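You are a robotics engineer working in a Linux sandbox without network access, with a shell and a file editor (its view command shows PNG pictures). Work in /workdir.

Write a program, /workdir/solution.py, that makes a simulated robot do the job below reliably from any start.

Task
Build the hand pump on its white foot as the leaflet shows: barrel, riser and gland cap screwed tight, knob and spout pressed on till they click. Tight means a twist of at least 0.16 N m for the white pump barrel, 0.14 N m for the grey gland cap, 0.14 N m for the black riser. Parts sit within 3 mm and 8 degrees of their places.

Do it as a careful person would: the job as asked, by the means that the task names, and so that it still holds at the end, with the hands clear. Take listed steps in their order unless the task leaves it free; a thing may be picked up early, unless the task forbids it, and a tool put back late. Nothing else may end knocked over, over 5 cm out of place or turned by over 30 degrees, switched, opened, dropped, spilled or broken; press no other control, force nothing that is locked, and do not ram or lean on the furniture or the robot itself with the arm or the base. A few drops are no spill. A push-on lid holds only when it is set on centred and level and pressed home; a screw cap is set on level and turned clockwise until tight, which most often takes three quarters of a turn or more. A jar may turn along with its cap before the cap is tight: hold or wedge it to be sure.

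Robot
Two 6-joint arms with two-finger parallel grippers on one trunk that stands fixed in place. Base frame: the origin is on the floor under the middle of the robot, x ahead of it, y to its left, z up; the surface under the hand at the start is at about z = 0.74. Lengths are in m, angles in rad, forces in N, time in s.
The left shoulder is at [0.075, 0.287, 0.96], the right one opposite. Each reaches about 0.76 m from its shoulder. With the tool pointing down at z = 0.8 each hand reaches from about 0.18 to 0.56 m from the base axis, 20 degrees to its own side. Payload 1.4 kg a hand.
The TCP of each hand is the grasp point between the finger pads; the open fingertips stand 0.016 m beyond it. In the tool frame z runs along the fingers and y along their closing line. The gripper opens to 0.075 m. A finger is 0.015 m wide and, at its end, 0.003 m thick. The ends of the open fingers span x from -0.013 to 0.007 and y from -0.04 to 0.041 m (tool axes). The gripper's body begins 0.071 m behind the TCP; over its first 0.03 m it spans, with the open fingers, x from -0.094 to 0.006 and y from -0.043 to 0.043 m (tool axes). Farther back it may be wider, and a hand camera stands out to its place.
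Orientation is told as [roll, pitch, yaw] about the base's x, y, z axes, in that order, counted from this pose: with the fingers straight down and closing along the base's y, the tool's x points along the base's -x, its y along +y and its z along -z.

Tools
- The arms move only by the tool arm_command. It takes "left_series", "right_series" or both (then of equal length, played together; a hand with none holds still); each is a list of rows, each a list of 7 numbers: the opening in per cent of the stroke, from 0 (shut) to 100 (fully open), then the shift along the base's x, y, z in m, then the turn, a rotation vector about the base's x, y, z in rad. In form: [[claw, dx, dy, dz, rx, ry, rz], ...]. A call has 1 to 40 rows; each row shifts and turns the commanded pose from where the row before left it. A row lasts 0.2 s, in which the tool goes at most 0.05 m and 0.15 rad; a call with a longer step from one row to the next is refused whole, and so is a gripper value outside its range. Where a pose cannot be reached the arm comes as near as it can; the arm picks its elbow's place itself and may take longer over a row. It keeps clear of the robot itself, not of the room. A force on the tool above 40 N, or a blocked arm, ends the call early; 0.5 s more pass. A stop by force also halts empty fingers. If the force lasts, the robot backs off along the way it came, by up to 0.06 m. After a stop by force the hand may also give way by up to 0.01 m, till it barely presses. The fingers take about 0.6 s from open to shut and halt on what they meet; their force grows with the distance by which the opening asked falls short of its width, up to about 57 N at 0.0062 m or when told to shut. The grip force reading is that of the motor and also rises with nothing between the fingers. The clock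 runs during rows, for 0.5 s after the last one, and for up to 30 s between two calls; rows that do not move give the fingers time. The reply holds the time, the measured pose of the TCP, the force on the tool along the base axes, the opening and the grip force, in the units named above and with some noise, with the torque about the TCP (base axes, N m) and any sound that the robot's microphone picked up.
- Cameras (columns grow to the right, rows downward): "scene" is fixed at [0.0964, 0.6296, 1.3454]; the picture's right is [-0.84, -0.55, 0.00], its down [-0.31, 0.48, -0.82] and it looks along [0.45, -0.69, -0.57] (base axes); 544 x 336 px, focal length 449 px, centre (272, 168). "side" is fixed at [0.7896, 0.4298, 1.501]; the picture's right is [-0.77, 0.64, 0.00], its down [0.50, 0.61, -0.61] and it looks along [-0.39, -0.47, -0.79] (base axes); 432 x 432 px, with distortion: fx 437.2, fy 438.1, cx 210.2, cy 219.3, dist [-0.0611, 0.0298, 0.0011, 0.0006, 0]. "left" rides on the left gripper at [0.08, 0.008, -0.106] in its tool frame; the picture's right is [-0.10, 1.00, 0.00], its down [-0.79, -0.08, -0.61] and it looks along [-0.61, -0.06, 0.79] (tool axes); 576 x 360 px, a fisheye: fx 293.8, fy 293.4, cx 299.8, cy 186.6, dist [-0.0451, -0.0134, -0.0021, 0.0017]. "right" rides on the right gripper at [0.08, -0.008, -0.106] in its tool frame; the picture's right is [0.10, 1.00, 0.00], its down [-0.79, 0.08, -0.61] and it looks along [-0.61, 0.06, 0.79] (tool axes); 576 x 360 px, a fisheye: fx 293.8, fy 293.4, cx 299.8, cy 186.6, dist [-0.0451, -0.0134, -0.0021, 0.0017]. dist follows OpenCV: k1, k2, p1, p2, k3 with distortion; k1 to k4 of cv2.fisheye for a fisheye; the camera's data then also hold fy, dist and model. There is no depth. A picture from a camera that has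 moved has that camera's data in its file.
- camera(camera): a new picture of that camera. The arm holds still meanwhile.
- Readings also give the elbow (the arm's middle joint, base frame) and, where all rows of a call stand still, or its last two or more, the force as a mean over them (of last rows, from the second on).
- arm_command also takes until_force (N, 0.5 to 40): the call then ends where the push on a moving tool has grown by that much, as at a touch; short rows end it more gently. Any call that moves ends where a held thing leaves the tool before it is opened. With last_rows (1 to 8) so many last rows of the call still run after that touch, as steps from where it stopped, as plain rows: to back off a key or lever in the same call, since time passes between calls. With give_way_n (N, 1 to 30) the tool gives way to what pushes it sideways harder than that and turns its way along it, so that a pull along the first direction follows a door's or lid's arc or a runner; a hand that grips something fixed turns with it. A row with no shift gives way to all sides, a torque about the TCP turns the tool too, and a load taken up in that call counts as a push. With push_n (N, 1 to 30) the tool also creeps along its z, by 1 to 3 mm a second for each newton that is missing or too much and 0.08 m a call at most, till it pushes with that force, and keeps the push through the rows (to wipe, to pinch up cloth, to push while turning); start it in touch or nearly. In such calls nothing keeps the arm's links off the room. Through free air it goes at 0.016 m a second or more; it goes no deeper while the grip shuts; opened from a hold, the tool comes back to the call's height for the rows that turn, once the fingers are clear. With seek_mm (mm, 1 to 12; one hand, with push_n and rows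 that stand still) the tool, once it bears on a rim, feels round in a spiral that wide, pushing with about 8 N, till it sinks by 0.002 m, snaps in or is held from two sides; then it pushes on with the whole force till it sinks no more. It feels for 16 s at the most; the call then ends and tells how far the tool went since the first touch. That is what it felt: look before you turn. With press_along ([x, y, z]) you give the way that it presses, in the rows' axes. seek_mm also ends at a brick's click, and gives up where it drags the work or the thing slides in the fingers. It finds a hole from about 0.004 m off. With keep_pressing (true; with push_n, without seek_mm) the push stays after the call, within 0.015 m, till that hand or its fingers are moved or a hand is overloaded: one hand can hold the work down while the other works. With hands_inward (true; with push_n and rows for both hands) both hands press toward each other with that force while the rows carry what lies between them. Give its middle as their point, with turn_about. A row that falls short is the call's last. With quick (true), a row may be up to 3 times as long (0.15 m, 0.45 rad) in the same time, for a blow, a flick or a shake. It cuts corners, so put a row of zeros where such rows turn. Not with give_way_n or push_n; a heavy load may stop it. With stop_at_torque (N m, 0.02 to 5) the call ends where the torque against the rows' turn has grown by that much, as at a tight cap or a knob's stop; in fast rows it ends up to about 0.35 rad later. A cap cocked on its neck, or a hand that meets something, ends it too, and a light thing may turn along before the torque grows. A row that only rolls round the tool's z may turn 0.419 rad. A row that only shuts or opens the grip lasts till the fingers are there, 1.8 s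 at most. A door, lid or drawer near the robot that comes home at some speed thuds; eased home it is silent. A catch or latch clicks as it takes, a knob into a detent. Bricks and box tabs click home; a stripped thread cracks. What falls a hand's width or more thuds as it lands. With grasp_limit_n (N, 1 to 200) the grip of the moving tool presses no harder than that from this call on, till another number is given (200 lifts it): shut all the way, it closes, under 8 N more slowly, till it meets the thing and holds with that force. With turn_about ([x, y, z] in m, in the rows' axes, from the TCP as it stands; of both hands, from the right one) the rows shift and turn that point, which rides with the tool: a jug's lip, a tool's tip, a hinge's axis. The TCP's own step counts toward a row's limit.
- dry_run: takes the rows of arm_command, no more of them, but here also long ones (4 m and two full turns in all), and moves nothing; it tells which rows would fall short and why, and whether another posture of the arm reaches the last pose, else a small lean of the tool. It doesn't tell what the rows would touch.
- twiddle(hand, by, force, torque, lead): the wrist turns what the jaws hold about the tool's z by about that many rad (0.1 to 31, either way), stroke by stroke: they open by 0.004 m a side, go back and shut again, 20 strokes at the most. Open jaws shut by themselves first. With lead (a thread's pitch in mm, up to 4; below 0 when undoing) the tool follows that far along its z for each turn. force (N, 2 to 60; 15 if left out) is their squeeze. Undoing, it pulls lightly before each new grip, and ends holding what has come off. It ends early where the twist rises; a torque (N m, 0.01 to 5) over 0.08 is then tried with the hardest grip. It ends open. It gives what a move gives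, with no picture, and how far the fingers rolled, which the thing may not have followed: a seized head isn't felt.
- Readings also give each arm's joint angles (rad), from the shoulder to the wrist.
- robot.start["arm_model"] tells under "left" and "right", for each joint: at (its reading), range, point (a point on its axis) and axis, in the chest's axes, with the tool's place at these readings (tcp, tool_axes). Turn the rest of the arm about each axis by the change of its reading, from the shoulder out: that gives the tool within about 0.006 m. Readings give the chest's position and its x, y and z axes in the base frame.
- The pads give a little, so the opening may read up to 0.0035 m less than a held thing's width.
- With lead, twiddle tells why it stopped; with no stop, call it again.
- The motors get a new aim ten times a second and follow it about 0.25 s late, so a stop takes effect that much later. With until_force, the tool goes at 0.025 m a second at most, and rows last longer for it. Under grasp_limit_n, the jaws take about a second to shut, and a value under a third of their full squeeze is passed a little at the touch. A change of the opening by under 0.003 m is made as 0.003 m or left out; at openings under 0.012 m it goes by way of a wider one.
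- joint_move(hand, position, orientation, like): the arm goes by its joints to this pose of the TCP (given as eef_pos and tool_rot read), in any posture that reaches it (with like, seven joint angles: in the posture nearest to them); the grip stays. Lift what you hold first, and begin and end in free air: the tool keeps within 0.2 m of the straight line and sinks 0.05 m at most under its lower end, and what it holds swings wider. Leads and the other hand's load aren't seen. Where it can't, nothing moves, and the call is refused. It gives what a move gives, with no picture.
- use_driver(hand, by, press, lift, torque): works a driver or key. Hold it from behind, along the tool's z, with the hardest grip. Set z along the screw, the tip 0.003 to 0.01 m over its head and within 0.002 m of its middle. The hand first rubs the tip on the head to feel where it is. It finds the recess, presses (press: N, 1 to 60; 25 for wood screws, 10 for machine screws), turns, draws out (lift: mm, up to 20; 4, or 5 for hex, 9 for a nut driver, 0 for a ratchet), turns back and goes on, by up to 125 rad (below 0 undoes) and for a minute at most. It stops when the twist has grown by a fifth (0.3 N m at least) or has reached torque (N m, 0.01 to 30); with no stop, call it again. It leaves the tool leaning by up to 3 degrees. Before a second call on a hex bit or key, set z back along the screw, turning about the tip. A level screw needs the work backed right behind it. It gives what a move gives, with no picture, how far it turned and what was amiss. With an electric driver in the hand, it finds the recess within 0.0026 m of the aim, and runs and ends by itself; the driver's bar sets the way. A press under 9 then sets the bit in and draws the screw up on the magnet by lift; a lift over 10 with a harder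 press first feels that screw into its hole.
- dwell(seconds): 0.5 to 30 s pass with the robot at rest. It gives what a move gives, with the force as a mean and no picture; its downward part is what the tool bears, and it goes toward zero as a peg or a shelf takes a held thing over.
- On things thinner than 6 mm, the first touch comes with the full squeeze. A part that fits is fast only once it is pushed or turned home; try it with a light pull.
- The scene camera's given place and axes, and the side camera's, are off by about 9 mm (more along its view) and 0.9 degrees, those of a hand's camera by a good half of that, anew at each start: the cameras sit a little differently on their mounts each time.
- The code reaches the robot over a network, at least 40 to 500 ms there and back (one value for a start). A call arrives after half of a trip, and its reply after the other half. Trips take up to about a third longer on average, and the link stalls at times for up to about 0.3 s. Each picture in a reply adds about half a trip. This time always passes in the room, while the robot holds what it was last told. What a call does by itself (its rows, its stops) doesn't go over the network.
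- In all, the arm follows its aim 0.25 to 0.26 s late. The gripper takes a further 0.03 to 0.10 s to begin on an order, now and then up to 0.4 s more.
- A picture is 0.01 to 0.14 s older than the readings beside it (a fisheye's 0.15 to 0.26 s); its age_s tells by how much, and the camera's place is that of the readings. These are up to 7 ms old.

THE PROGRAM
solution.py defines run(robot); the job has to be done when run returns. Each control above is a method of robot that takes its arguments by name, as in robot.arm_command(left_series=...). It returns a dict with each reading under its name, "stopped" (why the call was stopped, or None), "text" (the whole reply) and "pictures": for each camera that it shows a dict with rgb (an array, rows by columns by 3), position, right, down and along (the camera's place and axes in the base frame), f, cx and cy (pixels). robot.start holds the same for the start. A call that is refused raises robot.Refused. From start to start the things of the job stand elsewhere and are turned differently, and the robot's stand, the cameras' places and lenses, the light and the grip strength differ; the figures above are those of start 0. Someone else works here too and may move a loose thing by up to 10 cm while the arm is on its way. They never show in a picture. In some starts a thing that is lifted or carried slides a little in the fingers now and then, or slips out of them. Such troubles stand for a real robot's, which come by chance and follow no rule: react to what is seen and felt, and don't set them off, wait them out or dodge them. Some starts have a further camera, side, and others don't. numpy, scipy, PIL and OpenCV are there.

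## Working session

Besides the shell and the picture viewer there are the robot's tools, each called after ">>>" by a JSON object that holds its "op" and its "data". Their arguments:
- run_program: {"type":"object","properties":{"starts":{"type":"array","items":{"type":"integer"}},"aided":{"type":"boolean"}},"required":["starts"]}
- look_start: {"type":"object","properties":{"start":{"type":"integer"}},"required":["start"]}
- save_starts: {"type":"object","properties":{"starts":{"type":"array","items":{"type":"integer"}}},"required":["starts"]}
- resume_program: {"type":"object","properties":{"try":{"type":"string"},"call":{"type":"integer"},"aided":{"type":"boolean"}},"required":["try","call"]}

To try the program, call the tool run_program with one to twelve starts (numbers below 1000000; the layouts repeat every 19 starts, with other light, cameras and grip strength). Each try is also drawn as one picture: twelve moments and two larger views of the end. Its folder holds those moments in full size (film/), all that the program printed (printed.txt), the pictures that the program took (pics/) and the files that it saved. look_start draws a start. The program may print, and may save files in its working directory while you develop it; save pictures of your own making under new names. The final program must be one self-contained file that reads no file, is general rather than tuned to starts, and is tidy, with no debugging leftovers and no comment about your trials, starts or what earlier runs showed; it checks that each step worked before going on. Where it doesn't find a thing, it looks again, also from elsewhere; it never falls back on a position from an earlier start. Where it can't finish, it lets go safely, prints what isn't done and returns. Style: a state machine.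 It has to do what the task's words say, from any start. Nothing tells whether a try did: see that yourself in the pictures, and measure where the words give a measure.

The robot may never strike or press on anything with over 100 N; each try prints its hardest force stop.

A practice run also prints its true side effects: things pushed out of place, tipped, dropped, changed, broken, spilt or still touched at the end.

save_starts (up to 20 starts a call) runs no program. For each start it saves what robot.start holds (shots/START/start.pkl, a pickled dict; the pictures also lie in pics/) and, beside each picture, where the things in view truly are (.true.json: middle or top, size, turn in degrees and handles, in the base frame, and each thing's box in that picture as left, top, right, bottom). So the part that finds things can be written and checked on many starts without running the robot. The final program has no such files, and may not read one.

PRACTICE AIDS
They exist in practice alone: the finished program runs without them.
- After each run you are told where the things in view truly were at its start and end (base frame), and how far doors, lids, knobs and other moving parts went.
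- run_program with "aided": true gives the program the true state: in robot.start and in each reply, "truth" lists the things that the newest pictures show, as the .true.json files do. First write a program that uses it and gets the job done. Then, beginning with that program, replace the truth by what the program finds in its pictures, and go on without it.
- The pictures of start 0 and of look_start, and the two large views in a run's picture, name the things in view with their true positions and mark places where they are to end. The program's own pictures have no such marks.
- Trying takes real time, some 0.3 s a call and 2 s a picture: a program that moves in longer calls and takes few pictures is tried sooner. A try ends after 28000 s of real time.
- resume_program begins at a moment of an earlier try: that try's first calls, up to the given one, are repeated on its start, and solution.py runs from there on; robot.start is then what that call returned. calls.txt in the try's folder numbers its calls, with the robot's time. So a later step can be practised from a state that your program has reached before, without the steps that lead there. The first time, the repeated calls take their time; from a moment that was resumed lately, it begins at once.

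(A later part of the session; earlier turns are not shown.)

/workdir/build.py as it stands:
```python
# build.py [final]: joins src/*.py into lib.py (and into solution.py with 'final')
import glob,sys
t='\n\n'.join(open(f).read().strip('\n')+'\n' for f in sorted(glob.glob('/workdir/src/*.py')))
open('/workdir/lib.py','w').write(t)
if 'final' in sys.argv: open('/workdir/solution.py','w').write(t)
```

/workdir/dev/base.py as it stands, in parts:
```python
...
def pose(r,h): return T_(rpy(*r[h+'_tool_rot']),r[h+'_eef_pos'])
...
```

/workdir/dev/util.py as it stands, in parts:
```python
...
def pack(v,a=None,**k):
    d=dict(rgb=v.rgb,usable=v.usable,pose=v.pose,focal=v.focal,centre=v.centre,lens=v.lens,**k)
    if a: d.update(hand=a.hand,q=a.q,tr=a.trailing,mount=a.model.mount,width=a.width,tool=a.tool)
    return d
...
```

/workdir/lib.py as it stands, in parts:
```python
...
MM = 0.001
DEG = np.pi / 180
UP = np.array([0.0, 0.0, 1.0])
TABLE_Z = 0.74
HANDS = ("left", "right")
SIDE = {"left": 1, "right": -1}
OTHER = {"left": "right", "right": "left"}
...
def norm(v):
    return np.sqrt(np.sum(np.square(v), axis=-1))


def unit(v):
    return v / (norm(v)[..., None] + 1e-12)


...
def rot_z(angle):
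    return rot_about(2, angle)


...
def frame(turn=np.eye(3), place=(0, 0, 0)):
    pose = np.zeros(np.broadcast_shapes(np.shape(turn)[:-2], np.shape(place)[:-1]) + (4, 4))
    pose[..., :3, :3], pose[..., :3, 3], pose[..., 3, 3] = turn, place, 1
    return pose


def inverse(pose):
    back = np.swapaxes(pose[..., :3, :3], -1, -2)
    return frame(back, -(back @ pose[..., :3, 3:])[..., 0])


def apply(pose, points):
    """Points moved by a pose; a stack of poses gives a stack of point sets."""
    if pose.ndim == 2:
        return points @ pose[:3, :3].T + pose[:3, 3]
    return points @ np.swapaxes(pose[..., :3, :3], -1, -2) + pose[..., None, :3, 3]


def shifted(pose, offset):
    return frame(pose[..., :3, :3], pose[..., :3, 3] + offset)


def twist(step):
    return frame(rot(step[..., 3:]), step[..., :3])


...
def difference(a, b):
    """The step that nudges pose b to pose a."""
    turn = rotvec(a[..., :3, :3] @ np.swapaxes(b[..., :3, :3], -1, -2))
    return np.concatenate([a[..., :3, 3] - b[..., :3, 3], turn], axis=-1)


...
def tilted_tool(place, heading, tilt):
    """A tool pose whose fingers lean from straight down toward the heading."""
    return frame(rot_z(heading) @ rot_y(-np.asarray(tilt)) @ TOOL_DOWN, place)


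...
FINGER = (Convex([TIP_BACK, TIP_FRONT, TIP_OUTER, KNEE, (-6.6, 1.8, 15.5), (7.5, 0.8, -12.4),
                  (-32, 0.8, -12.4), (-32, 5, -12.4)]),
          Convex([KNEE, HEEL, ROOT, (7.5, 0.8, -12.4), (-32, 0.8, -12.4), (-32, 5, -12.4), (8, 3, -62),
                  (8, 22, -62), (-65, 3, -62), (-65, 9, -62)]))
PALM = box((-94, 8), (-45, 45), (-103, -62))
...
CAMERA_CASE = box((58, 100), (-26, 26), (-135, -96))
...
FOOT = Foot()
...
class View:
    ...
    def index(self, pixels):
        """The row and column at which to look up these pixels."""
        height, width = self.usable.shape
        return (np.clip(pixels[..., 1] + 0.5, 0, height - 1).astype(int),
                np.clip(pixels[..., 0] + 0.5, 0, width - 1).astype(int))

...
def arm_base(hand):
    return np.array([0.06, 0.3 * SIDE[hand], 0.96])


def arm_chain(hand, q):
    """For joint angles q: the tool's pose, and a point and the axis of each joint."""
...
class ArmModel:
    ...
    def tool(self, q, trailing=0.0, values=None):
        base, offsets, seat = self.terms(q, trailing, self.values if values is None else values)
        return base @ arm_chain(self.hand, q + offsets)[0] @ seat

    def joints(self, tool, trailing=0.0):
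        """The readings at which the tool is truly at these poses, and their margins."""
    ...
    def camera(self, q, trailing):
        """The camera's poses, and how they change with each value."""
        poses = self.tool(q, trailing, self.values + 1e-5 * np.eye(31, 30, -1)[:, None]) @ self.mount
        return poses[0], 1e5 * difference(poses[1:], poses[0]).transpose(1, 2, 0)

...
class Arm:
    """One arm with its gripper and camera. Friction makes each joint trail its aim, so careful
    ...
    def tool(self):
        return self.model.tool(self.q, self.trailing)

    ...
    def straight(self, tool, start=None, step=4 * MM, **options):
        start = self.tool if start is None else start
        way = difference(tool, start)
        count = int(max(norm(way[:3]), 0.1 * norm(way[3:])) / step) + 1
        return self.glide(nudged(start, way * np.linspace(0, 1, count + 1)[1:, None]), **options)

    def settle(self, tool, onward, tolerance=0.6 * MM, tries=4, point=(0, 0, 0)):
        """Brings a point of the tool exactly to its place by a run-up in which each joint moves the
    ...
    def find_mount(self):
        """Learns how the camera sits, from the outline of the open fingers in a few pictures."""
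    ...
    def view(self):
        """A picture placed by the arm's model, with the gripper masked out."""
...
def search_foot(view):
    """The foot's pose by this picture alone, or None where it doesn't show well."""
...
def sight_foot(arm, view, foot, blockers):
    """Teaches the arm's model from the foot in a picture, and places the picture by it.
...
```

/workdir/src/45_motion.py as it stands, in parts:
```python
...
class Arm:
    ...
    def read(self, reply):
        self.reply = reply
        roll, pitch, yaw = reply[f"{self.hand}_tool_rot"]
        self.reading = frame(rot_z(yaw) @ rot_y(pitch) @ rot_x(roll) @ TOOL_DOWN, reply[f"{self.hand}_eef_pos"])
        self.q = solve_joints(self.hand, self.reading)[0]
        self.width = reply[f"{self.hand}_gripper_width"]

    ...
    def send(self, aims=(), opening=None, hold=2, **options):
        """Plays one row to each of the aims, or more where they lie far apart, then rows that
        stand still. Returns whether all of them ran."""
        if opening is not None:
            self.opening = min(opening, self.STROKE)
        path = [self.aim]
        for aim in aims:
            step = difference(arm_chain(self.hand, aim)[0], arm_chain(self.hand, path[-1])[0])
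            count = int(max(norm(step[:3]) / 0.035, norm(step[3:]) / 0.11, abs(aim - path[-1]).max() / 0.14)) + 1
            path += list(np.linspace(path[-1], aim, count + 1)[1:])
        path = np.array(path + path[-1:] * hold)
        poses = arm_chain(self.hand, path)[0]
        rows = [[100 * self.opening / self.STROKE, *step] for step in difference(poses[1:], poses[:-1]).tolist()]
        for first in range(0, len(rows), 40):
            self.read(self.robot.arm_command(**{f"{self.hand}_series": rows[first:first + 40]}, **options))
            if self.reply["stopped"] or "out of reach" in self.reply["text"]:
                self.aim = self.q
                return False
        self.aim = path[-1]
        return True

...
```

View /workdir/v/a.png

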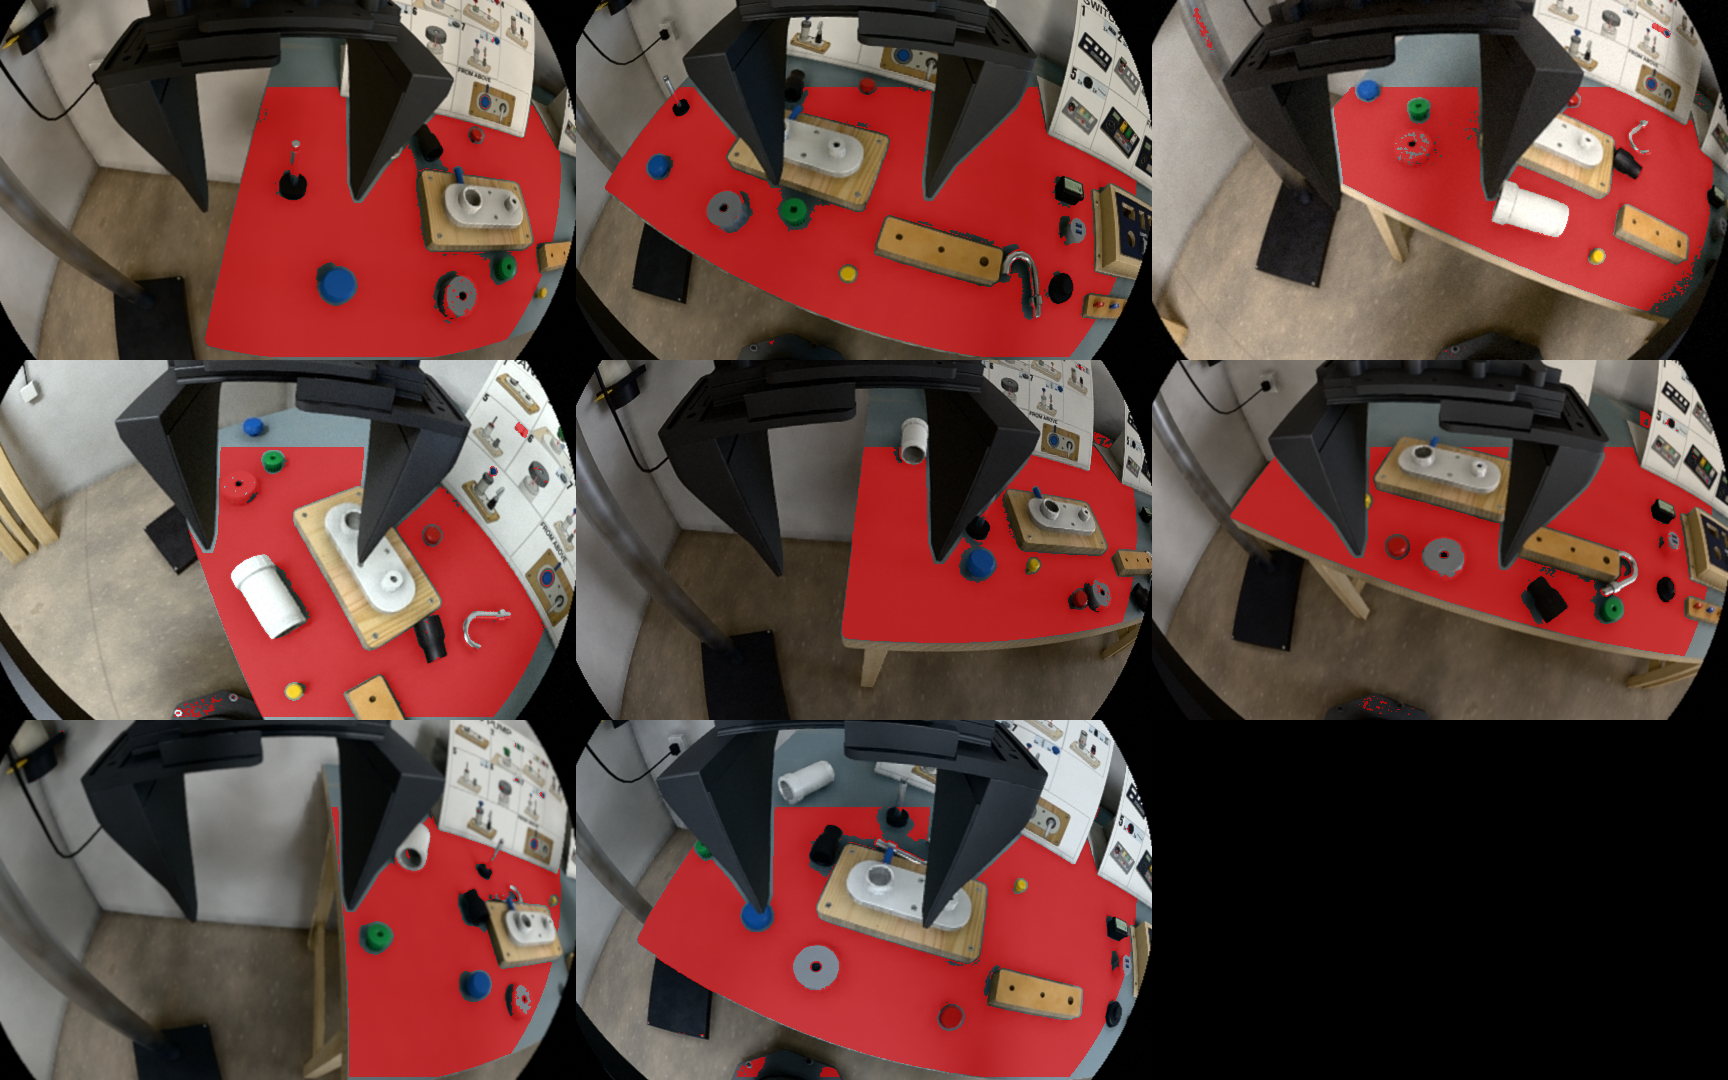

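```bash
cd /workdir; cat > solution.py <<'E'
import sys;sys.path.insert(0,'/workdir/dev')
from util import *
def lowest(T): return np.min([apply(T,s.corners)[...,2].min(-1) for s in (FINGER[0],PALM,CAMERA_CASE)],0)
def sight_poses(a,target,n,dist=(.17,.3),floor=.86,seed=0,beta=(35,55)):
    g=np.random.default_rng(seed);N=1500;b=arm_base(a.hand);rad=np.arctan2(*(target-b)[1::-1])
    R=tilted_tool([0,0,0],rad+g.uniform(-1,1,N),g.uniform(0,60,N)*DEG)[:,:3,:3]@rot_z(g.uniform(-1.2,1.2,N))
    be=g.uniform(*beta,N)*DEG;d=np.stack([-np.sin(be),g.uniform(-.25,.25,N),np.cos(be)],1)
    loc=a.model.mount[:3,3]+unit(d)*g.uniform(*dist,N)[:,None]
    T=frame(R,target-(R@loc[...,None])[...,0]);q,m=a.model.joints(T)
    k=(m>.06)&(lowest(T)>floor);return T[k],q[k]
def run(robot):
    A={h:Arm(robot,h) for h in HANDS};log=[];foot=None
    def go(a,p,hd,t):
        s=SIDE[a.hand];q,m=a.model.joints(tilted_tool([p[0],p[1]*s,p[2]],hd*s*DEG,t*DEG));assert m>0,(p,m)
        a.run([q])
    def via(a,q):
        T=a.model.tool(q);q1,m=a.model.joints(shifted(T,UP*.05));q0,m0=a.model.joints(shifted(a.tool,UP*.05))
        a.run(([q0] if m0>0 else [])+([q1] if m>0 else [])+[q])
    for h in HANDS: go(A[h],(.3,.36,.97),0,0)
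    for h in HANDS:
        a=A[h]
        go(a,(.42,.28,.93),0,15);print(h,a.find_mount())
        for p,hd,t in[((.42,.28,.93),0,15),((.42,.08,.94),-15,20),((.44,.14,.93),-45,25)]:
            go(a,p,hd,t);v=a.view()
            if foot is None:
                p=search_foot(v)
                if p is not None: foot=frame(rot_z(np.arctan2(p[1,0],p[0,0])),[p[0,3],p[1,3],TABLE_Z])
            ok=foot is not None and sight_foot(a,v,foot,[]);log.append(pack(v,a,ok=ok,what='s'))
        T,Q=sight_poses(a,apply(foot,FOOT.middle),7);_,J=a.model.camera(Q,0*Q);print(len(Q))
        for i in range(8):
            S=J@a.model.doubt@J.transpose(0,2,1)+a.model.SCATTER*3;k=(np.linalg.slogdet(S)[1]).argmax()
            via(a,Q[k]);v=a.view();p0=v.pose;ok=sight_foot(a,v,foot,[]);log.append(pack(v,a,ok=ok,what='c'))
            e=(v.pose@inverse(p0)@a.tool)[:3,3]-a.tool[:3,3];print(ok,(e*1e3).round(1),(difference(v.pose,p0)[3:]/DEG).round(2))
            if not ok: J[k]*=0
        print(a.model.values.reshape(5,6))
        # settle test
        T=tilted_tool(apply(foot,np.array([0,.04,.13])),np.arctan2(*(foot[:3,3]-arm_base(h))[1::-1]),50*DEG)
        if a.model.joints(T)[1]>0:
          via(a,a.model.joints(shifted(T,UP*.03))[0])
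          for i in range(5):
            a.settle(T,-UP,tries=1);print('settle',(difference(a.tool,T)*1e3).round(1))
          for i in range(1,4):
            a.straight(shifted(T,-UP*.006*i),shifted(T,-UP*.006*(i-1)),step=2*MM);print('  down',(difference(a.tool,shifted(T,-UP*.006*i))*1e3).round(1))
        truth=robot.start['truth'];base=twist(a.model.values[:6])
        for t in truth:
            if not any(k in t['name'] for k in('strainer','valve','pump','riser','gland','spout')): continue
            c=apply(base,np.array(t['centre']))
            if (c[1]>0)!=(h=='left'): continue
            T,Q=sight_poses(a,c,4,(.13,.18),.835 if 'plunger' in t['name'] else .80,beta=(35,50))
            if not len(Q): continue
            E=(T@a.model.mount)[:,:3,3];E=unit(E-c);ch=[E[:,2].argmin()]
            pl=[np.array(x['centre']) for x in truth if 'plunger' in x['name']][0]
            far=(norm((T[:,:3,3]-pl)[:,:2])>.14)&(norm(((T@a.model.mount)[:,:3,3]-pl)[:,:2])>.1)|(lowest(T)>.84)
            T,Q,E=T[far],Q[far],E[far]
            if not len(Q): continue
            ch=[E[:,2].argmin()]
            for i in range(3): ch.append(np.min([norm(E-E[j]) for j in ch],0).argmax())
            for k in ch:
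                via(a,Q[k]);v=a.view();ok=sight_foot(a,v,foot,[]);log.append(pack(v,a,ok=ok,what=t['name'],truth=t,c=c))
        via(a,a.model.joints(tilted_tool([.3,.36*SIDE[h],.97],0,0))[0])
    # gripper portraits
    for h in HANDS:
        a,b=A[h],A[OTHER[h]];s=SIDE[h]
        via(a,a.model.joints(tilted_tool([.42,.12*s,.95],-s*55*DEG,65*DEG))[0])
        for hd,t,roll in[(0,20,0),(0,40,70),(0,40,-70),(50,30,0)]:
            T=tilted_tool([.46,-.1*s,.94],s*hd*DEG,t*DEG)@frame(rot_z(roll*DEG));q,m=b.model.joints(T)
            if m>0: b.run([q]);v=a.view();log.append(pack(v,a,ok=False,what='grip',other=b.tool,oq=b.q))
        for c in(a,b): c.run([c.model.joints(tilted_tool([.3,.36*SIDE[c.hand],.97],0,0))[0]])
    pickle.dump((foot,log),open('log.pkl','wb'))
E
```

```text
(no output)
```

>>> {"op": "run_program", "data": {"starts": [0,3,9], "aided": true}}

```text
start 0: the program ran to its end; ended at 228 s after 94 calls; force stops 0; side effects: none; picture: runs/007_start0/film.png
truly, at the start (base frame, m): green strainer middle [0.4, 0.004, 0.751], turned -174.0 degrees; red inlet valve middle [0.641, -0.006, 0.751], turned 86.0 degrees; yellow outlet valve middle [0.353, -0.081, 0.751], turned 117.0 degrees; pump plunger middle [0.505, 0.302, 0.782], turned 104.0 degrees; white pump barrel middle [0.611, 0.179, 0.764], turned 178.0 degrees; black riser middle [0.603, 0.107, 0.757], turned 15.0 degrees; grey gland cap middle [0.37, 0.091, 0.749], turned 141.0 degrees; blue pump knob middle [0.383, 0.243, 0.753], turned 179.0 degrees; swivel spout middle [0.399, -0.29, 0.748], turned 17.0 degrees; black dust cap middle [0.405, -0.365, 0.75], turned -90.0 degrees; round charger middle [0.485, -0.37, 0.757], turned -90.0 degrees; red blade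 fuse middle [0.385, -0.447, 0.754], turned -90.0 degrees; battery voltmeter middle [0.56, -0.37, 0.754], turned -90.0 degrees; blue blade fuse middle [0.385, -0.495, 0.754], turned -90.0 degrees
truly, at the end (base frame, m): green strainer middle [0.4, 0.004, 0.751], turned -174.0 degrees; red inlet valve middle [0.641, -0.006, 0.751], turned 86.0 degrees; yellow outlet valve middle [0.353, -0.081, 0.751], turned 117.0 degrees; pump plunger middle [0.505, 0.302, 0.782], turned 104.0 degrees; white pump barrel middle [0.611, 0.179, 0.764], turned 178.0 degrees; black riser middle [0.603, 0.107, 0.757], turned 15.0 degrees; grey gland cap middle [0.37, 0.091, 0.749], turned 141.0 degrees; blue pump knob middle [0.383, 0.243, 0.753], turned 179.0 degrees; swivel spout middle [0.399, -0.29, 0.748], turned 17.0 degrees; black dust cap middle [0.405, -0.365, 0.75], turned -90.0 degrees; red blade fuse middle [0.385, -0.447, 0.754], turned -90.0 degrees; blue blade fuse middle [0.385, -0.495, 0.754], turned -90.0 degrees; round charger middle [0.485, -0.37, 0.757], turned -90.0 degrees; orange blade fuse middle [0.385, -0.543, 0.754], turned -90.0 degrees; battery voltmeter middle [0.56, -0.37, 0.754], turned -90.0 degrees; switch panel fascia middle [0.52, -0.58, 0.782], turned -90.0 degrees
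left 0.8599912451362249
3
True [0.9 1.2 0.2] [-0.15  0.2   0.43]
True [0.7 0.7 0.7] [ 0.25 -0.13 -0.1 ]
True [-0.4 -1.7 -0.2] [-0.15  0.15 -0.12]
True [ 0.3 -0.2  0.5] [ 0.13 -0.15 -0.06]
True [-0.2 -0.6 -0.1] [-0.11  0.1  -0.05]
True [0.3 0.4 0.1] [ 0.12 -0.04  0.06]
True [-0.1 -0.3 -0. ] [-0.08  0.05  0.02]
True [0.2 0.3 0.1] [ 0.05 -0.04  0.01]
[[-0.0028  0.0283  0.0004 -0.0013 -0.0005 -0.0641]
 [ 0.0003 -0.028   0.0121  0.0376  0.0078  0.067 ]
 [ 0.      0.0012  0.0016  0.0124  0.0125  0.    ]
 [ 0.0014 -0.0008 -0.002  -0.0017  0.0016 -0.0004]
 [ 0.0001  0.0007 -0.0003 -0.0003 -0.0018 -0.0021]]
settle [-0.1  0.9 -3.   5.5  1.5 -2.3]
settle [ 0.2  0.6 -2.1  0.4 -2.   0.5]
settle [-0.7  0.5  0.1  3.4  3.3  0.9]
settle [ 0.3  0.9 -1.   1.3 -1.4 -3.7]
settle [-0.9 -0.2 -1.2 -3.2  3.5  5. ]
  down [ 0.8 -0.1  1.6 -0.4 -2.6 -4.5]
  down [ 0.4  0.2  0.3 -3.4  5.7  5.6]
  down [ 1.4  1.8  0.3  6.  -1.9  4.6]
right 0.7946586645772489
6
True [0.1 1.4 1.4] [ 0.07 -0.41 -0.08]
True [-1.2  0.3 -0.3] [-0.09  0.02  0.01]
True [ 0.2 -0.1  0.5] [ 0.06 -0.1   0.03]
True [-0.3 -0.1 -1.2] [ 0.05  0.03 -0.08]
True [0.1 0.  0.1] [-0.13 -0.05  0.02]
True [-1.1  1.4  0.3] [0.03 0.03 0.25]
True [ 0.  -0.2 -0.3] [-0.08  0.01  0.05]
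True [ 0.2 -0.1  0.1] [-0.06 -0.07  0.  ]
[[-0.0097  0.0248  0.0011  0.0002 -0.0006 -0.0482]
 [-0.0001 -0.0162 -0.0026  0.014   0.0101  0.0158]
 [ 0.      0.0013  0.0015  0.0119  0.0127  0.    ]
 [ 0.0017  0.0012 -0.0015 -0.0017  0.0002 -0.0004]
 [ 0.0012  0.0005 -0.0003 -0.0029 -0.0022 -0.0003]]
settle [-0.5  1.5 -6.8 -3.8  3.4  3.9]
settle [-0.9 -1.1 -5.5 -3.7  7.3  1.9]
settle [-0.2  0.7  1.5  1.5 -1.1  0.4]
settle [ 0.1 -0.5 -1.  -0.5  2.3 -0.8]
settle [-0.2  0.5  0.5  1.5 -1.2 -2.6]
  down [-1.3  0.5 -2.2 -7.7  6.7  9. ]
  down [ 0.3  1.1  0.3  0.2 -2.3  3.1]
  down [-0.1  1.1  0.8  0.2 -2.4  3.1]

start 3: the program ran to its end; ended at 264 s after 94 calls; force stops 0; side effects: none; picture: runs/007_start3/film.png
truly, at the start (base frame, m): green strainer middle [0.376, -0.067, 0.751], turned 143.0 degrees; red inlet valve middle [0.589, -0.035, 0.751], turned -145.0 degrees; yellow outlet valve middle [0.343, 0.118, 0.751], turned -17.0 degrees; pump plunger middle [0.424, 0.274, 0.782], turned -138.0 degrees; white pump barrel middle [0.523, 0.273, 0.764], turned -102.0 degrees; black riser middle [0.641, 0.043, 0.757], turned 151.0 degrees; grey gland cap middle [0.442, 0.174, 0.749], turned 51.0 degrees; blue pump knob middle [0.452, 0.334, 0.753], turned 0.0 degrees; swivel spout middle [0.522, -0.178, 0.748], turned 179.0 degrees; red blade fuse middle [0.385, -0.447, 0.754], turned -90.0 degrees; blue blade fuse middle [0.385, -0.495, 0.754], turned -90.0 degrees; black dust cap middle [0.405, -0.365, 0.75], turned -90.0 degrees; orange blade fuse middle [0.385, -0.543, 0.754], turned -90.0 degrees; round charger middle [0.485, -0.37, 0.757], turned -90.0 degrees; switch panel fascia middle [0.52, -0.58, 0.782], turned -90.0 degrees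; battery voltmeter middle [0.56, -0.37, 0.754], turned -90.0 degrees
truly, at the end (base frame, m): green strainer middle [0.376, -0.067, 0.751], turned 143.0 degrees; red inlet valve middle [0.589, -0.035, 0.751], turned -145.0 degrees; yellow outlet valve middle [0.343, 0.118, 0.751], turned -17.0 degrees; pump plunger middle [0.424, 0.274, 0.782], turned -138.0 degrees; white pump barrel middle [0.523, 0.273, 0.764], turned -102.0 degrees; black riser middle [0.641, 0.043, 0.757], turned 151.0 degrees; grey gland cap middle [0.442, 0.174, 0.749], turned 51.0 degrees; blue pump knob middle [0.452, 0.334, 0.753], turned 0.0 degrees; swivel spout middle [0.522, -0.178, 0.748], turned 179.0 degrees; black dust cap middle [0.405, -0.365, 0.75], turned -90.0 degrees; red blade fuse middle [0.385, -0.447, 0.754], turned -90.0 degrees; blue blade fuse middle [0.385, -0.495, 0.754], turned -90.0 degrees; round charger middle [0.485, -0.37, 0.757], turned -90.0 degrees; orange blade fuse middle [0.385, -0.543, 0.754], turned -90.0 degrees; battery voltmeter middle [0.56, -0.37, 0.754], turned -90.0 degrees; switch panel fascia middle [0.52, -0.58, 0.782], turned -90.0 degrees
left 0.8589804718668087
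3
True [0.6 1.3 0.5] [-0.35  0.24  0.44]
True [0.8 0.6 0.6] [ 0.37 -0.16 -0.06]
True [-0.6 -1.6 -0.1] [-0.17  0.11 -0.02]
True [0.6 0.6 0.2] [ 0.15 -0.11  0.03]
True [-0.3 -0.6  0.1] [-0.06  0.04 -0.02]
True [ 0.2  0.2 -0. ] [ 0.18  0.02 -0.03]
True [-0.5 -0.9 -0.1] [-0.05  0.05 -0.11]
True [ 0.1 -0.1 -0.1] [-0.03 -0.03  0.06]
[[ 0.0214  0.0105  0.0005 -0.0007 -0.0006 -0.0218]
 [-0.0001 -0.0225  0.0152  0.0595 -0.0039  0.0252]
 [ 0.      0.0011  0.0016  0.0122  0.0122  0.    ]
 [ 0.0022 -0.0005 -0.0015 -0.0015  0.0016  0.0002]
 [ 0.      0.0008 -0.0003 -0.0013 -0.0012 -0.0014]]
settle [ 0.   0.9 -4.6 -0.5  7.7 -6.9]
settle [-0.1 -0.5 -1.6  3.3  1.6  0.1]
settle [-0.6 -0.1 -0.2 -1.7  0.2  2.5]
settle [-0.2 -0.3  0.2 -1.2 -2.6 -5.7]
settle [-0.1  0.1 -1.4  4.   4.8  0.5]
  down [ 0.9  0.2  0.9  1.6  2.7 -0.2]
  down [0.8 0.3 0.6 4.  4.7 2.5]
  down [1.  0.8 0.3 2.5 3.1 0.6]
right 0.8187211499489851
18
True [-1.3 -1.1 -0.6] [-0.03 -0.05 -0.27]
True [-0.6  0.5 -0.2] [-0.21 -0.39 -0.06]
True [-1.2 -0.1 -1.1] [-0.26 -0.25 -0.02]
True [-1.4  0.7 -2.3] [-0.02  0.07  0.03]
True [ 0.4  0.4 -0. ] [-0.13 -0.11 -0.07]
True [-0.9 -0.3 -1.1] [ 0.08 -0.11  0.02]
True [ 0.   0.2 -0.5] [-0.03  0.01 -0.02]
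True [0.5 0.3 0.3] [ 0.1  -0.19 -0.02]
[[ 0.0128  0.0073 -0.0007 -0.0009 -0.0023 -0.0082]
 [-0.0001 -0.0178 -0.004   0.0355  0.0203  0.0163]
 [ 0.      0.0017  0.0016  0.0156  0.0121  0.    ]
 [ 0.0019  0.0005 -0.0014 -0.001   0.0001 -0.0001]
 [ 0.      0.0001 -0.0002  0.0005 -0.0061  0.0002]]
settle [-1.3  0.1 -5.3 -2.4  4.6  1.4]
settle [-0.4 -0.2 -1.1 -0.1 -1.1  1.1]
settle [-0.5 -0.2 -0.9 -1.6  2.8  1.6]
settle [-0.5 -0.1 -1.1  0.1  0.1 -3.3]
settle [ 0.8 -0.3 -0.  -1.6 -0.9  2.6]
  down [-1.   0.2 -0.6  1.8  7.7 -4.7]
  down [ 0.2  0.3  0.3 -2.6 -3.   2.4]
  down [-0.2  0.9 -0.4  1.8  2.7 -4.5]

start 9: the program ran to its end; ended at 224 s after 94 calls; force stops 0; side effects: none; picture: runs/007_start9/film.png
truly, at the start (base frame, m): green strainer middle [0.391, 0.133, 0.751], turned 96.0 degrees; red inlet valve middle [0.629, -0.108, 0.751], turned -143.0 degrees; yellow outlet valve middle [0.379, 0.191, 0.751], turned -105.0 degrees; pump plunger middle [0.505, 0.33, 0.782], turned -65.0 degrees; white pump barrel middle [0.569, 0.052, 0.764], turned 92.0 degrees; black riser middle [0.334, -0.162, 0.757], turned -120.0 degrees; grey gland cap middle [0.405, 0.277, 0.749], turned -166.0 degrees; blue pump knob middle [0.573, 0.379, 0.753], turned -156.0 degrees; swivel spout middle [0.523, -0.106, 0.748], turned -63.0 degrees; black dust cap middle [0.405, -0.315, 0.75], turned -90.0 degrees; round charger middle [0.485, -0.32, 0.757], turned -90.0 degrees; red blade fuse middle [0.385, -0.397, 0.754], turned -90.0 degrees; battery voltmeter middle [0.56, -0.32, 0.754], turned -90.0 degrees; blue blade fuse middle [0.385, -0.445, 0.754], turned -90.0 degrees
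truly, at the end (base frame, m): green strainer middle [0.391, 0.133, 0.751], turned 96.0 degrees; red inlet valve middle [0.629, -0.108, 0.751], turned -143.0 degrees; yellow outlet valve middle [0.379, 0.191, 0.751], turned -105.0 degrees; pump plunger middle [0.505, 0.33, 0.782], turned -65.0 degrees; white pump barrel middle [0.569, 0.052, 0.764], turned 92.0 degrees; black riser middle [0.334, -0.162, 0.757], turned -120.0 degrees; grey gland cap middle [0.405, 0.277, 0.749], turned -166.0 degrees; blue pump knob middle [0.573, 0.379, 0.753], turned -156.0 degrees; swivel spout middle [0.523, -0.106, 0.748], turned -63.0 degrees; red blade fuse middle [0.385, -0.397, 0.754], turned -90.0 degrees; blue blade fuse middle [0.385, -0.445, 0.754], turned -90.0 degrees; black dust cap middle [0.405, -0.315, 0.75], turned -90.0 degrees; orange blade fuse middle [0.385, -0.493, 0.754], turned -90.0 degrees; round charger middle [0.485, -0.32, 0.757], turned -90.0 degrees; switch panel fascia middle [0.52, -0.53, 0.782], turned -90.0 degrees; battery voltmeter middle [0.56, -0.32, 0.754], turned -90.0 degrees
left 0.8618479988555198
4
True [-0.8  1.7 -3.7] [ 0.69 -0.3   0.04]
True [ 1.  -2.   1.1] [-0.13  0.05  0.04]
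True [ 0.1  0.9 -0.9] [ 0.21 -0.4  -0.05]
True [-1.5 -2.1 -0.3] [-0.03 -0.14 -0.07]
True [ 0.3 -0.   0.6] [ 0.07 -0.02 -0.06]
True [ 0.1  0.6 -0.1] [ 0.06 -0.11  0.07]
True [0.2 0.2 0.5] [ 0.06 -0.03 -0.02]
True [-0.2  0.5 -0.1] [ 0.03 -0.11 -0.  ]
[[ 0.0192 -0.0039  0.0007  0.0001 -0.0013  0.0004]
 [-0.0002 -0.0224  0.0075  0.0452  0.0236 -0.0006]
 [ 0.      0.0019  0.0016  0.0137  0.0128  0.    ]
 [ 0.0025  0.0014 -0.0003 -0.0017  0.0022  0.    ]
 [-0.0005  0.0004 -0.0006  0.0061 -0.0073 -0.0005]]
settle [-1.8 -3.7 -5.3  0.1  6.5  1.5]
settle [ 0.2 -1.  -1.4 -1.  -0.6 -1.7]
settle [-0.4  0.2  0.3 -1.1  0.5  0.7]
settle [ 0.1 -0.2 -0.7  0.4 -0.1 -2.9]
settle [-0.9  0.2  0.1  0.9  7.4 -1.7]
  down [ 0.3 -0.8 -0.1  5.5  1.7  3. ]
  down [ 0.3 -0.3 -0.5 -0.   1.3  4.3]
  down [ 0.4  0.  -0.   1.8 -4.1  2.7]
right 0.8276471097312296
2
True [ 1.5 -1.8  0.5] [-0.07 -0.   -0.18]
True [-1.3  1.8 -1.7] [ 0.1  -0.12  0.34]
True [ 0.9 -3.1  0.3] [-0.47 -0.07 -0.27]
True [ 0.1  0.7 -0.7] [ 0.1  -0.06  0.1 ]
True [ 0.  -0.7  0.8] [ 0.06 -0.11 -0.17]
True [ 0.4 -1.  -0.1] [-0.13 -0.13 -0.09]
True [-0.2  0.2 -0.5] [-0.03  0.06  0.01]
True [-0.2  0.1 -0.4] [-0.03 -0.    0.01]
[[ 0.023  -0.0123 -0.0001 -0.0002 -0.002   0.0237]
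 [-0.0001 -0.0206  0.0049  0.0465 -0.0018  0.0373]
 [ 0.      0.0016  0.0015  0.0117  0.0132  0.    ]
 [ 0.0034  0.0014  0.      0.0008  0.0009  0.0002]
 [ 0.001  -0.0001 -0.0003 -0.0007 -0.0063  0.0008]]
settle [-1.4  1.2 -6.8 -0.7  0.7  0.5]
settle [-0.9  0.8 -3.4 -3.6  4.9  3.2]
settle [ 0.   0.5 -0.2 -2.  -0.5 -0.7]
settle [ 0.   0.2 -0.6 -0.5  0.9 -5.6]
settle [ 0.5  0.  -0.1  1.6 -1.1  2.5]
  down [-0.2  1.   1.   1.5 -1.2  2.6]
  down [-0.3  1.  -1.1 -1.   0.4  1.9]
  down [ 0.2  1.7  1.5  2.  -0.8  3.3]
```

```bash
cd /workdir; sed -i 's/beta=(35,55)/beta=(12,34)/; s/beta=(35,50)/beta=(22,34)/; s/dist=(.17,.3)/dist=(.18,.32)/; s/N=1500/N=2900/; s/(.13,.18),.835 if/(.14,.2),.835 if/; s/^def run(robot):/LOG=open("log.txt","w")\nimport builtins\ndef print(*a): builtins.print(*a,file=LOG,flush=True)\ndef run(robot):/' solution.py; sed -i 's/for i in range(5):/for i in range(2):/' solution.py
```

```text
(no output)
```

>>> {"op": "run_program", "data": {"starts": [0,3,9], "aided": true}}

```text
start 0: the program crashed; ended at 69 s after 26 calls; force stops 0; side effects: none; picture: runs/008_start0/film.png
truly, at the start (base frame, m): green strainer middle [0.4, 0.004, 0.751], turned -174.0 degrees; red inlet valve middle [0.641, -0.006, 0.751], turned 86.0 degrees; yellow outlet valve middle [0.353, -0.081, 0.751], turned 117.0 degrees; pump plunger middle [0.505, 0.302, 0.782], turned 104.0 degrees; white pump barrel middle [0.611, 0.179, 0.764], turned 178.0 degrees; black riser middle [0.603, 0.107, 0.757], turned 15.0 degrees; grey gland cap middle [0.37, 0.091, 0.749], turned 141.0 degrees; blue pump knob middle [0.383, 0.243, 0.753], turned 179.0 degrees; swivel spout middle [0.399, -0.29, 0.748], turned 17.0 degrees; black dust cap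 middle [0.405, -0.365, 0.75], turned -90.0 degrees; round charger middle [0.485, -0.37, 0.757], turned -90.0 degrees; red blade fuse middle [0.385, -0.447, 0.754], turned -90.0 degrees; battery voltmeter middle [0.56, -0.37, 0.754], turned -90.0 degrees; blue blade fuse middle [0.385, -0.495, 0.754], turned -90.0 degrees
truly, at the end (base frame, m): green strainer middle [0.4, 0.004, 0.751], turned -174.0 degrees; red inlet valve middle [0.641, -0.006, 0.751], turned 86.0 degrees; yellow outlet valve middle [0.353, -0.081, 0.751], turned 117.0 degrees; pump plunger middle [0.505, 0.302, 0.782], turned 104.0 degrees; white pump barrel middle [0.611, 0.179, 0.764], turned 178.0 degrees; black riser middle [0.603, 0.107, 0.757], turned 15.0 degrees; grey gland cap middle [0.37, 0.091, 0.749], turned 141.0 degrees; blue pump knob middle [0.383, 0.243, 0.753], turned 179.0 degrees; swivel spout middle [0.399, -0.29, 0.748], turned 17.0 degrees; black dust cap middle [0.405, -0.365, 0.75], turned -90.0 degrees; red blade fuse middle [0.385, -0.447, 0.754], turned -90.0 degrees; blue blade fuse middle [0.385, -0.495, 0.754], turned -90.0 degrees; round charger middle [0.485, -0.37, 0.757], turned -90.0 degrees; orange blade fuse middle [0.385, -0.543, 0.754], turned -90.0 degrees; leaflet middle [0.791, 0.027, 0.873], turned -92.0 degrees; battery voltmeter middle [0.56, -0.37, 0.754], turned -90.0 degrees
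Traceback (most recent call last):
  File "solution.py", line 35, in run
    via(a,Q[k]);v=a.view();p0=v.pose;ok=sight_foot(a,v,foot,[]);log.append(pack(v,a,ok=ok,what='c'))
    ~~~^^^^^^^^
  File "solution.py", line 21, in via
    a.run(([q0] if m0>0 else [])+([q1] if m>0 else [])+[q])
    ~~~~~^^^^^^^^^^^^^^^^^^^^^^^^^^^^^^^^^^^^^^^^^^^^^^^^^^
  File "/workdir/lib.py", line 767, in run
    return self.send(self.aims_along([*path[:-1], *(path[-1] - last * ease * share
           ~~~~~~~~~^^^^^^^^^^^^^^^^^^^^^^^^^^^^^^^^^^^^^^^^^^^^^^^^^^^^^^^^^^^^^^
  File "/workdir/lib.py", line 736, in send
    self.read(self.robot.arm_command(**{f"{self.hand}_series": rows[first:first + 40]}, **options))
              ~~~~~~~~~~~~~~~~~~~~~~^^^^^^^^^^^^^^^^^^^^^^^^^^^^^^^^^^^^^^^^^^^^^^^^^^^^^^^^^^^^^^
Refused: row 4 steps farther than a row can; nothing moved

start 3: the program crashed; ended at 251 s after 90 calls; force stops 0; side effects: none; picture: runs/008_start3/film.png
truly, at the start (base frame, m): green strainer middle [0.376, -0.067, 0.751], turned 143.0 degrees; red inlet valve middle [0.589, -0.035, 0.751], turned -145.0 degrees; yellow outlet valve middle [0.343, 0.118, 0.751], turned -17.0 degrees; pump plunger middle [0.424, 0.274, 0.782], turned -138.0 degrees; white pump barrel middle [0.523, 0.273, 0.764], turned -102.0 degrees; black riser middle [0.641, 0.043, 0.757], turned 151.0 degrees; grey gland cap middle [0.442, 0.174, 0.749], turned 51.0 degrees; blue pump knob middle [0.452, 0.334, 0.753], turned 0.0 degrees; swivel spout middle [0.522, -0.178, 0.748], turned 179.0 degrees; red blade fuse middle [0.385, -0.447, 0.754], turned -90.0 degrees; blue blade fuse middle [0.385, -0.495, 0.754], turned -90.0 degrees; black dust cap middle [0.405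, -0.365, 0.75], turned -90.0 degrees; orange blade fuse middle [0.385, -0.543, 0.754], turned -90.0 degrees; round charger middle [0.485, -0.37, 0.757], turned -90.0 degrees; switch panel fascia middle [0.52, -0.58, 0.782], turned -90.0 degrees; battery voltmeter middle [0.56, -0.37, 0.754], turned -90.0 degrees
truly, at the end (base frame, m): green strainer middle [0.376, -0.067, 0.751], turned 143.0 degrees; red inlet valve middle [0.589, -0.035, 0.751], turned -145.0 degrees; yellow outlet valve middle [0.343, 0.118, 0.751], turned -17.0 degrees; pump plunger middle [0.424, 0.274, 0.782], turned -138.0 degrees; white pump barrel middle [0.523, 0.273, 0.764], turned -102.0 degrees; black riser middle [0.593, 0.113, 0.757], turned -179.0 degrees; grey gland cap middle [0.442, 0.174, 0.749], turned 51.0 degrees; blue pump knob middle [0.452, 0.334, 0.753], turned 0.0 degrees; swivel spout middle [0.522, -0.178, 0.748], turned 179.0 degrees; leaflet middle [0.799, 0.024, 0.873], turned -91.0 degrees
Traceback (most recent call last):
  File "solution.py", line 35, in run
    via(a,Q[k]);v=a.view();p0=v.pose;ok=sight_foot(a,v,foot,[]);log.append(pack(v,a,ok=ok,what='c'))
    ~~~^^^^^^^^
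  File "solution.py", line 21, in via
    a.run(([q0] if m0>0 else [])+([q1] if m>0 else [])+[q])
    ~~~~~^^^^^^^^^^^^^^^^^^^^^^^^^^^^^^^^^^^^^^^^^^^^^^^^^^
  File "/workdir/lib.py", line 767, in run
    return self.send(self.aims_along([*path[:-1], *(path[-1] - last * ease * share
           ~~~~~~~~~^^^^^^^^^^^^^^^^^^^^^^^^^^^^^^^^^^^^^^^^^^^^^^^^^^^^^^^^^^^^^^
  File "/workdir/lib.py", line 736, in send
    self.read(self.robot.arm_command(**{f"{self.hand}_series": rows[first:first + 40]}, **options))
              ~~~~~~~~~~~~~~~~~~~~~~^^^^^^^^^^^^^^^^^^^^^^^^^^^^^^^^^^^^^^^^^^^^^^^^^^^^^^^^^^^^^^
Refused: row 18 steps farther than a row can; nothing moved

start 9: the program crashed; ended at 251 s after 92 calls; force stops 0; side effects: none; picture: runs/008_start9/film.png
truly, at the start (base frame, m): green strainer middle [0.391, 0.133, 0.751], turned 96.0 degrees; red inlet valve middle [0.629, -0.108, 0.751], turned -143.0 degrees; yellow outlet valve middle [0.379, 0.191, 0.751], turned -105.0 degrees; pump plunger middle [0.505, 0.33, 0.782], turned -65.0 degrees; white pump barrel middle [0.569, 0.052, 0.764], turned 92.0 degrees; black riser middle [0.334, -0.162, 0.757], turned -120.0 degrees; grey gland cap middle [0.405, 0.277, 0.749], turned -166.0 degrees; blue pump knob middle [0.573, 0.379, 0.753], turned -156.0 degrees; swivel spout middle [0.523, -0.106, 0.748], turned -63.0 degrees; black dust cap middle [0.405, -0.315, 0.75], turned -90.0 degrees; round charger middle [0.485, -0.32, 0.757], turned -90.0 degrees; red blade fuse middle [0.385, -0.397, 0.754], turned -90.0 degrees; battery voltmeter middle [0.56, -0.32, 0.754], turned -90.0 degrees; blue blade fuse middle [0.385, -0.445, 0.754], turned -90.0 degrees
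truly, at the end (base frame, m): green strainer middle [0.391, 0.133, 0.751], turned 96.0 degrees; red inlet valve middle [0.629, -0.108, 0.751], turned -143.0 degrees; yellow outlet valve middle [0.379, 0.191, 0.751], turned -105.0 degrees; pump plunger middle [0.505, 0.33, 0.782], turned -65.0 degrees; white pump barrel middle [0.578, 0.078, 0.763], turned 23.0 degrees; black riser middle [0.334, -0.162, 0.757], turned -120.0 degrees; grey gland cap middle [0.405, 0.277, 0.749], turned -166.0 degrees; blue pump knob middle [0.573, 0.379, 0.753], turned -156.0 degrees; swivel spout middle [0.523, -0.106, 0.748], turned -63.0 degrees; black dust cap middle [0.405, -0.315, 0.75], turned -90.0 degrees
Traceback (most recent call last):
  File "solution.py", line 35, in run
    via(a,Q[k]);v=a.view();p0=v.pose;ok=sight_foot(a,v,foot,[]);log.append(pack(v,a,ok=ok,what='c'))
    ~~~^^^^^^^^
  File "solution.py", line 21, in via
    a.run(([q0] if m0>0 else [])+([q1] if m>0 else [])+[q])
    ~~~~~^^^^^^^^^^^^^^^^^^^^^^^^^^^^^^^^^^^^^^^^^^^^^^^^^^
  File "/workdir/lib.py", line 767, in run
    return self.send(self.aims_along([*path[:-1], *(path[-1] - last * ease * share
           ~~~~~~~~~^^^^^^^^^^^^^^^^^^^^^^^^^^^^^^^^^^^^^^^^^^^^^^^^^^^^^^^^^^^^^^
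  File "/workdir/lib.py", line 736, in send
    self.read(self.robot.arm_command(**{f"{self.hand}_series": rows[first:first + 40]}, **options))
              ~~~~~~~~~~~~~~~~~~~~~~^^^^^^^^^^^^^^^^^^^^^^^^^^^^^^^^^^^^^^^^^^^^^^^^^^^^^^^^^^^^^^
Refused: row 4 steps farther than a row can; nothing moved
```

```bash
cd /workdir; python - <<'E'
p='src/45_motion.py';t=open(p).read()
a=t.index("        for aim in aims:\n");b=t.index("        path = np.array(path + path[-1:] * hold)")
t=t[:a]+'''        for aim in aims:
            count = int(abs(aim - path[-1]).max() / 0.14) + 1
            while True:
                piece = np.linspace(path[-1], aim, count + 1)
                poses = arm_chain(self.hand, piece)[0]
                steps = difference(poses[1:], poses[:-1])
                if norm(steps[:, :3]).max() < 0.04 and norm(steps[:, 3:]).max() < 0.13:
                    break
                count += 1
            path += list(piece[1:])
'''+t[b:]
open(p,'w').write(t)
E
python build.py
```

```text
(no output)
```

>>> {"op": "run_program", "data": {"starts": [0,17], "aided": true}}

```text
start 0: the program ran to its end; ended at 457 s after 160 calls; force stops 0; side effects: none; picture: runs/009_start0/film.png
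truly, at the start (base frame, m): green strainer middle [0.4, 0.004, 0.751], turned -174.0 degrees; red inlet valve middle [0.641, -0.006, 0.751], turned 86.0 degrees; yellow outlet valve middle [0.353, -0.081, 0.751], turned 117.0 degrees; pump plunger middle [0.505, 0.302, 0.782], turned 104.0 degrees; white pump barrel middle [0.611, 0.179, 0.764], turned 178.0 degrees; black riser middle [0.603, 0.107, 0.757], turned 15.0 degrees; grey gland cap middle [0.37, 0.091, 0.749], turned 141.0 degrees; blue pump knob middle [0.383, 0.243, 0.753], turned 179.0 degrees; swivel spout middle [0.399, -0.29, 0.748], turned 17.0 degrees; black dust cap middle [0.405, -0.365, 0.75], turned -90.0 degrees; round charger middle [0.485, -0.37, 0.757], turned -90.0 degrees; red blade fuse middle [0.385, -0.447, 0.754], turned -90.0 degrees; battery voltmeter middle [0.56, -0.37, 0.754], turned -90.0 degrees; blue blade fuse middle [0.385, -0.495, 0.754], turned -90.0 degrees
truly, at the end (base frame, m): green strainer middle [0.4, 0.004, 0.751], turned -174.0 degrees; red inlet valve middle [0.641, -0.006, 0.751], turned 86.0 degrees; yellow outlet valve middle [0.353, -0.081, 0.751], turned 117.0 degrees; pump plunger middle [0.505, 0.302, 0.782], turned 104.0 degrees; white pump barrel middle [0.618, 0.171, 0.764], turned -98.0 degrees; black riser middle [0.603, 0.107, 0.757], turned 15.0 degrees; grey gland cap middle [0.37, 0.091, 0.749], turned 141.0 degrees; blue pump knob middle [0.383, 0.243, 0.753], turned 179.0 degrees; swivel spout middle [0.399, -0.29, 0.748], turned 17.0 degrees; black dust cap middle [0.405, -0.365, 0.75], turned -90.0 degrees; red blade fuse middle [0.385, -0.447, 0.754], turned -90.0 degrees; blue blade fuse middle [0.385, -0.495, 0.754], turned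 -90.0 degrees; round charger middle [0.485, -0.37, 0.757], turned -90.0 degrees; orange blade fuse middle [0.385, -0.543, 0.754], turned -90.0 degrees; battery voltmeter middle [0.56, -0.37, 0.754], turned -90.0 degrees; switch panel fascia middle [0.52, -0.58, 0.782], turned -90.0 degrees

start 17: the program ran to its end; ended at 470 s after 160 calls; force stops 0; side effects: none; picture: runs/009_start17/film.png
truly, at the start (base frame, m): green strainer middle [0.376, 0.023, 0.751], turned 49.0 degrees; red inlet valve middle [0.378, -0.145, 0.751], turned 141.0 degrees; yellow outlet valve middle [0.5, -0.168, 0.751], turned -163.0 degrees; pump plunger middle [0.569, 0.213, 0.782], turned -42.0 degrees; white pump barrel middle [0.397, 0.141, 0.764], turned 147.0 degrees; black riser middle [0.512, -0.263, 0.757], turned -166.0 degrees; grey gland cap middle [0.456, 0.243, 0.749], turned -149.0 degrees; blue pump knob middle [0.529, 0.147, 0.753], turned 165.0 degrees; swivel spout middle [0.329, -0.331, 0.748], turned 180.0 degrees; black dust cap middle [0.405, -0.415, 0.75], turned -90.0 degrees; round charger middle [0.485, -0.42, 0.757], turned -90.0 degrees; red blade fuse middle [0.385, -0.497, 0.754], turned -90.0 degrees
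truly, at the end (base frame, m): green strainer middle [0.376, 0.023, 0.751], turned 49.0 degrees; red inlet valve middle [0.378, -0.145, 0.751], turned 141.0 degrees; yellow outlet valve middle [0.5, -0.168, 0.751], turned -163.0 degrees; pump plunger middle [0.569, 0.213, 0.782], turned -42.0 degrees; white pump barrel middle [0.397, 0.141, 0.764], turned 147.0 degrees; black riser middle [0.512, -0.263, 0.757], turned -166.0 degrees; grey gland cap middle [0.456, 0.243, 0.749], turned -149.0 degrees; blue pump knob middle [0.529, 0.147, 0.753], turned 165.0 degrees; swivel spout middle [0.329, -0.331, 0.748], turned 180.0 degrees; black dust cap middle [0.405, -0.415, 0.75], turned -90.0 degrees; red blade fuse middle [0.385, -0.497, 0.754], turned -90.0 degrees; round charger middle [0.485, -0.42, 0.757], turned -90.0 degrees; blue blade fuse middle [0.385, -0.545, 0.754], turned -90.0 degrees; orange blade fuse middle [0.385, -0.593, 0.754], turned -90.0 degrees; battery voltmeter middle [0.56, -0.42, 0.754], turned -90.0 degrees; switch panel fascia middle [0.52, -0.63, 0.782], turned -90.0 degrees
```

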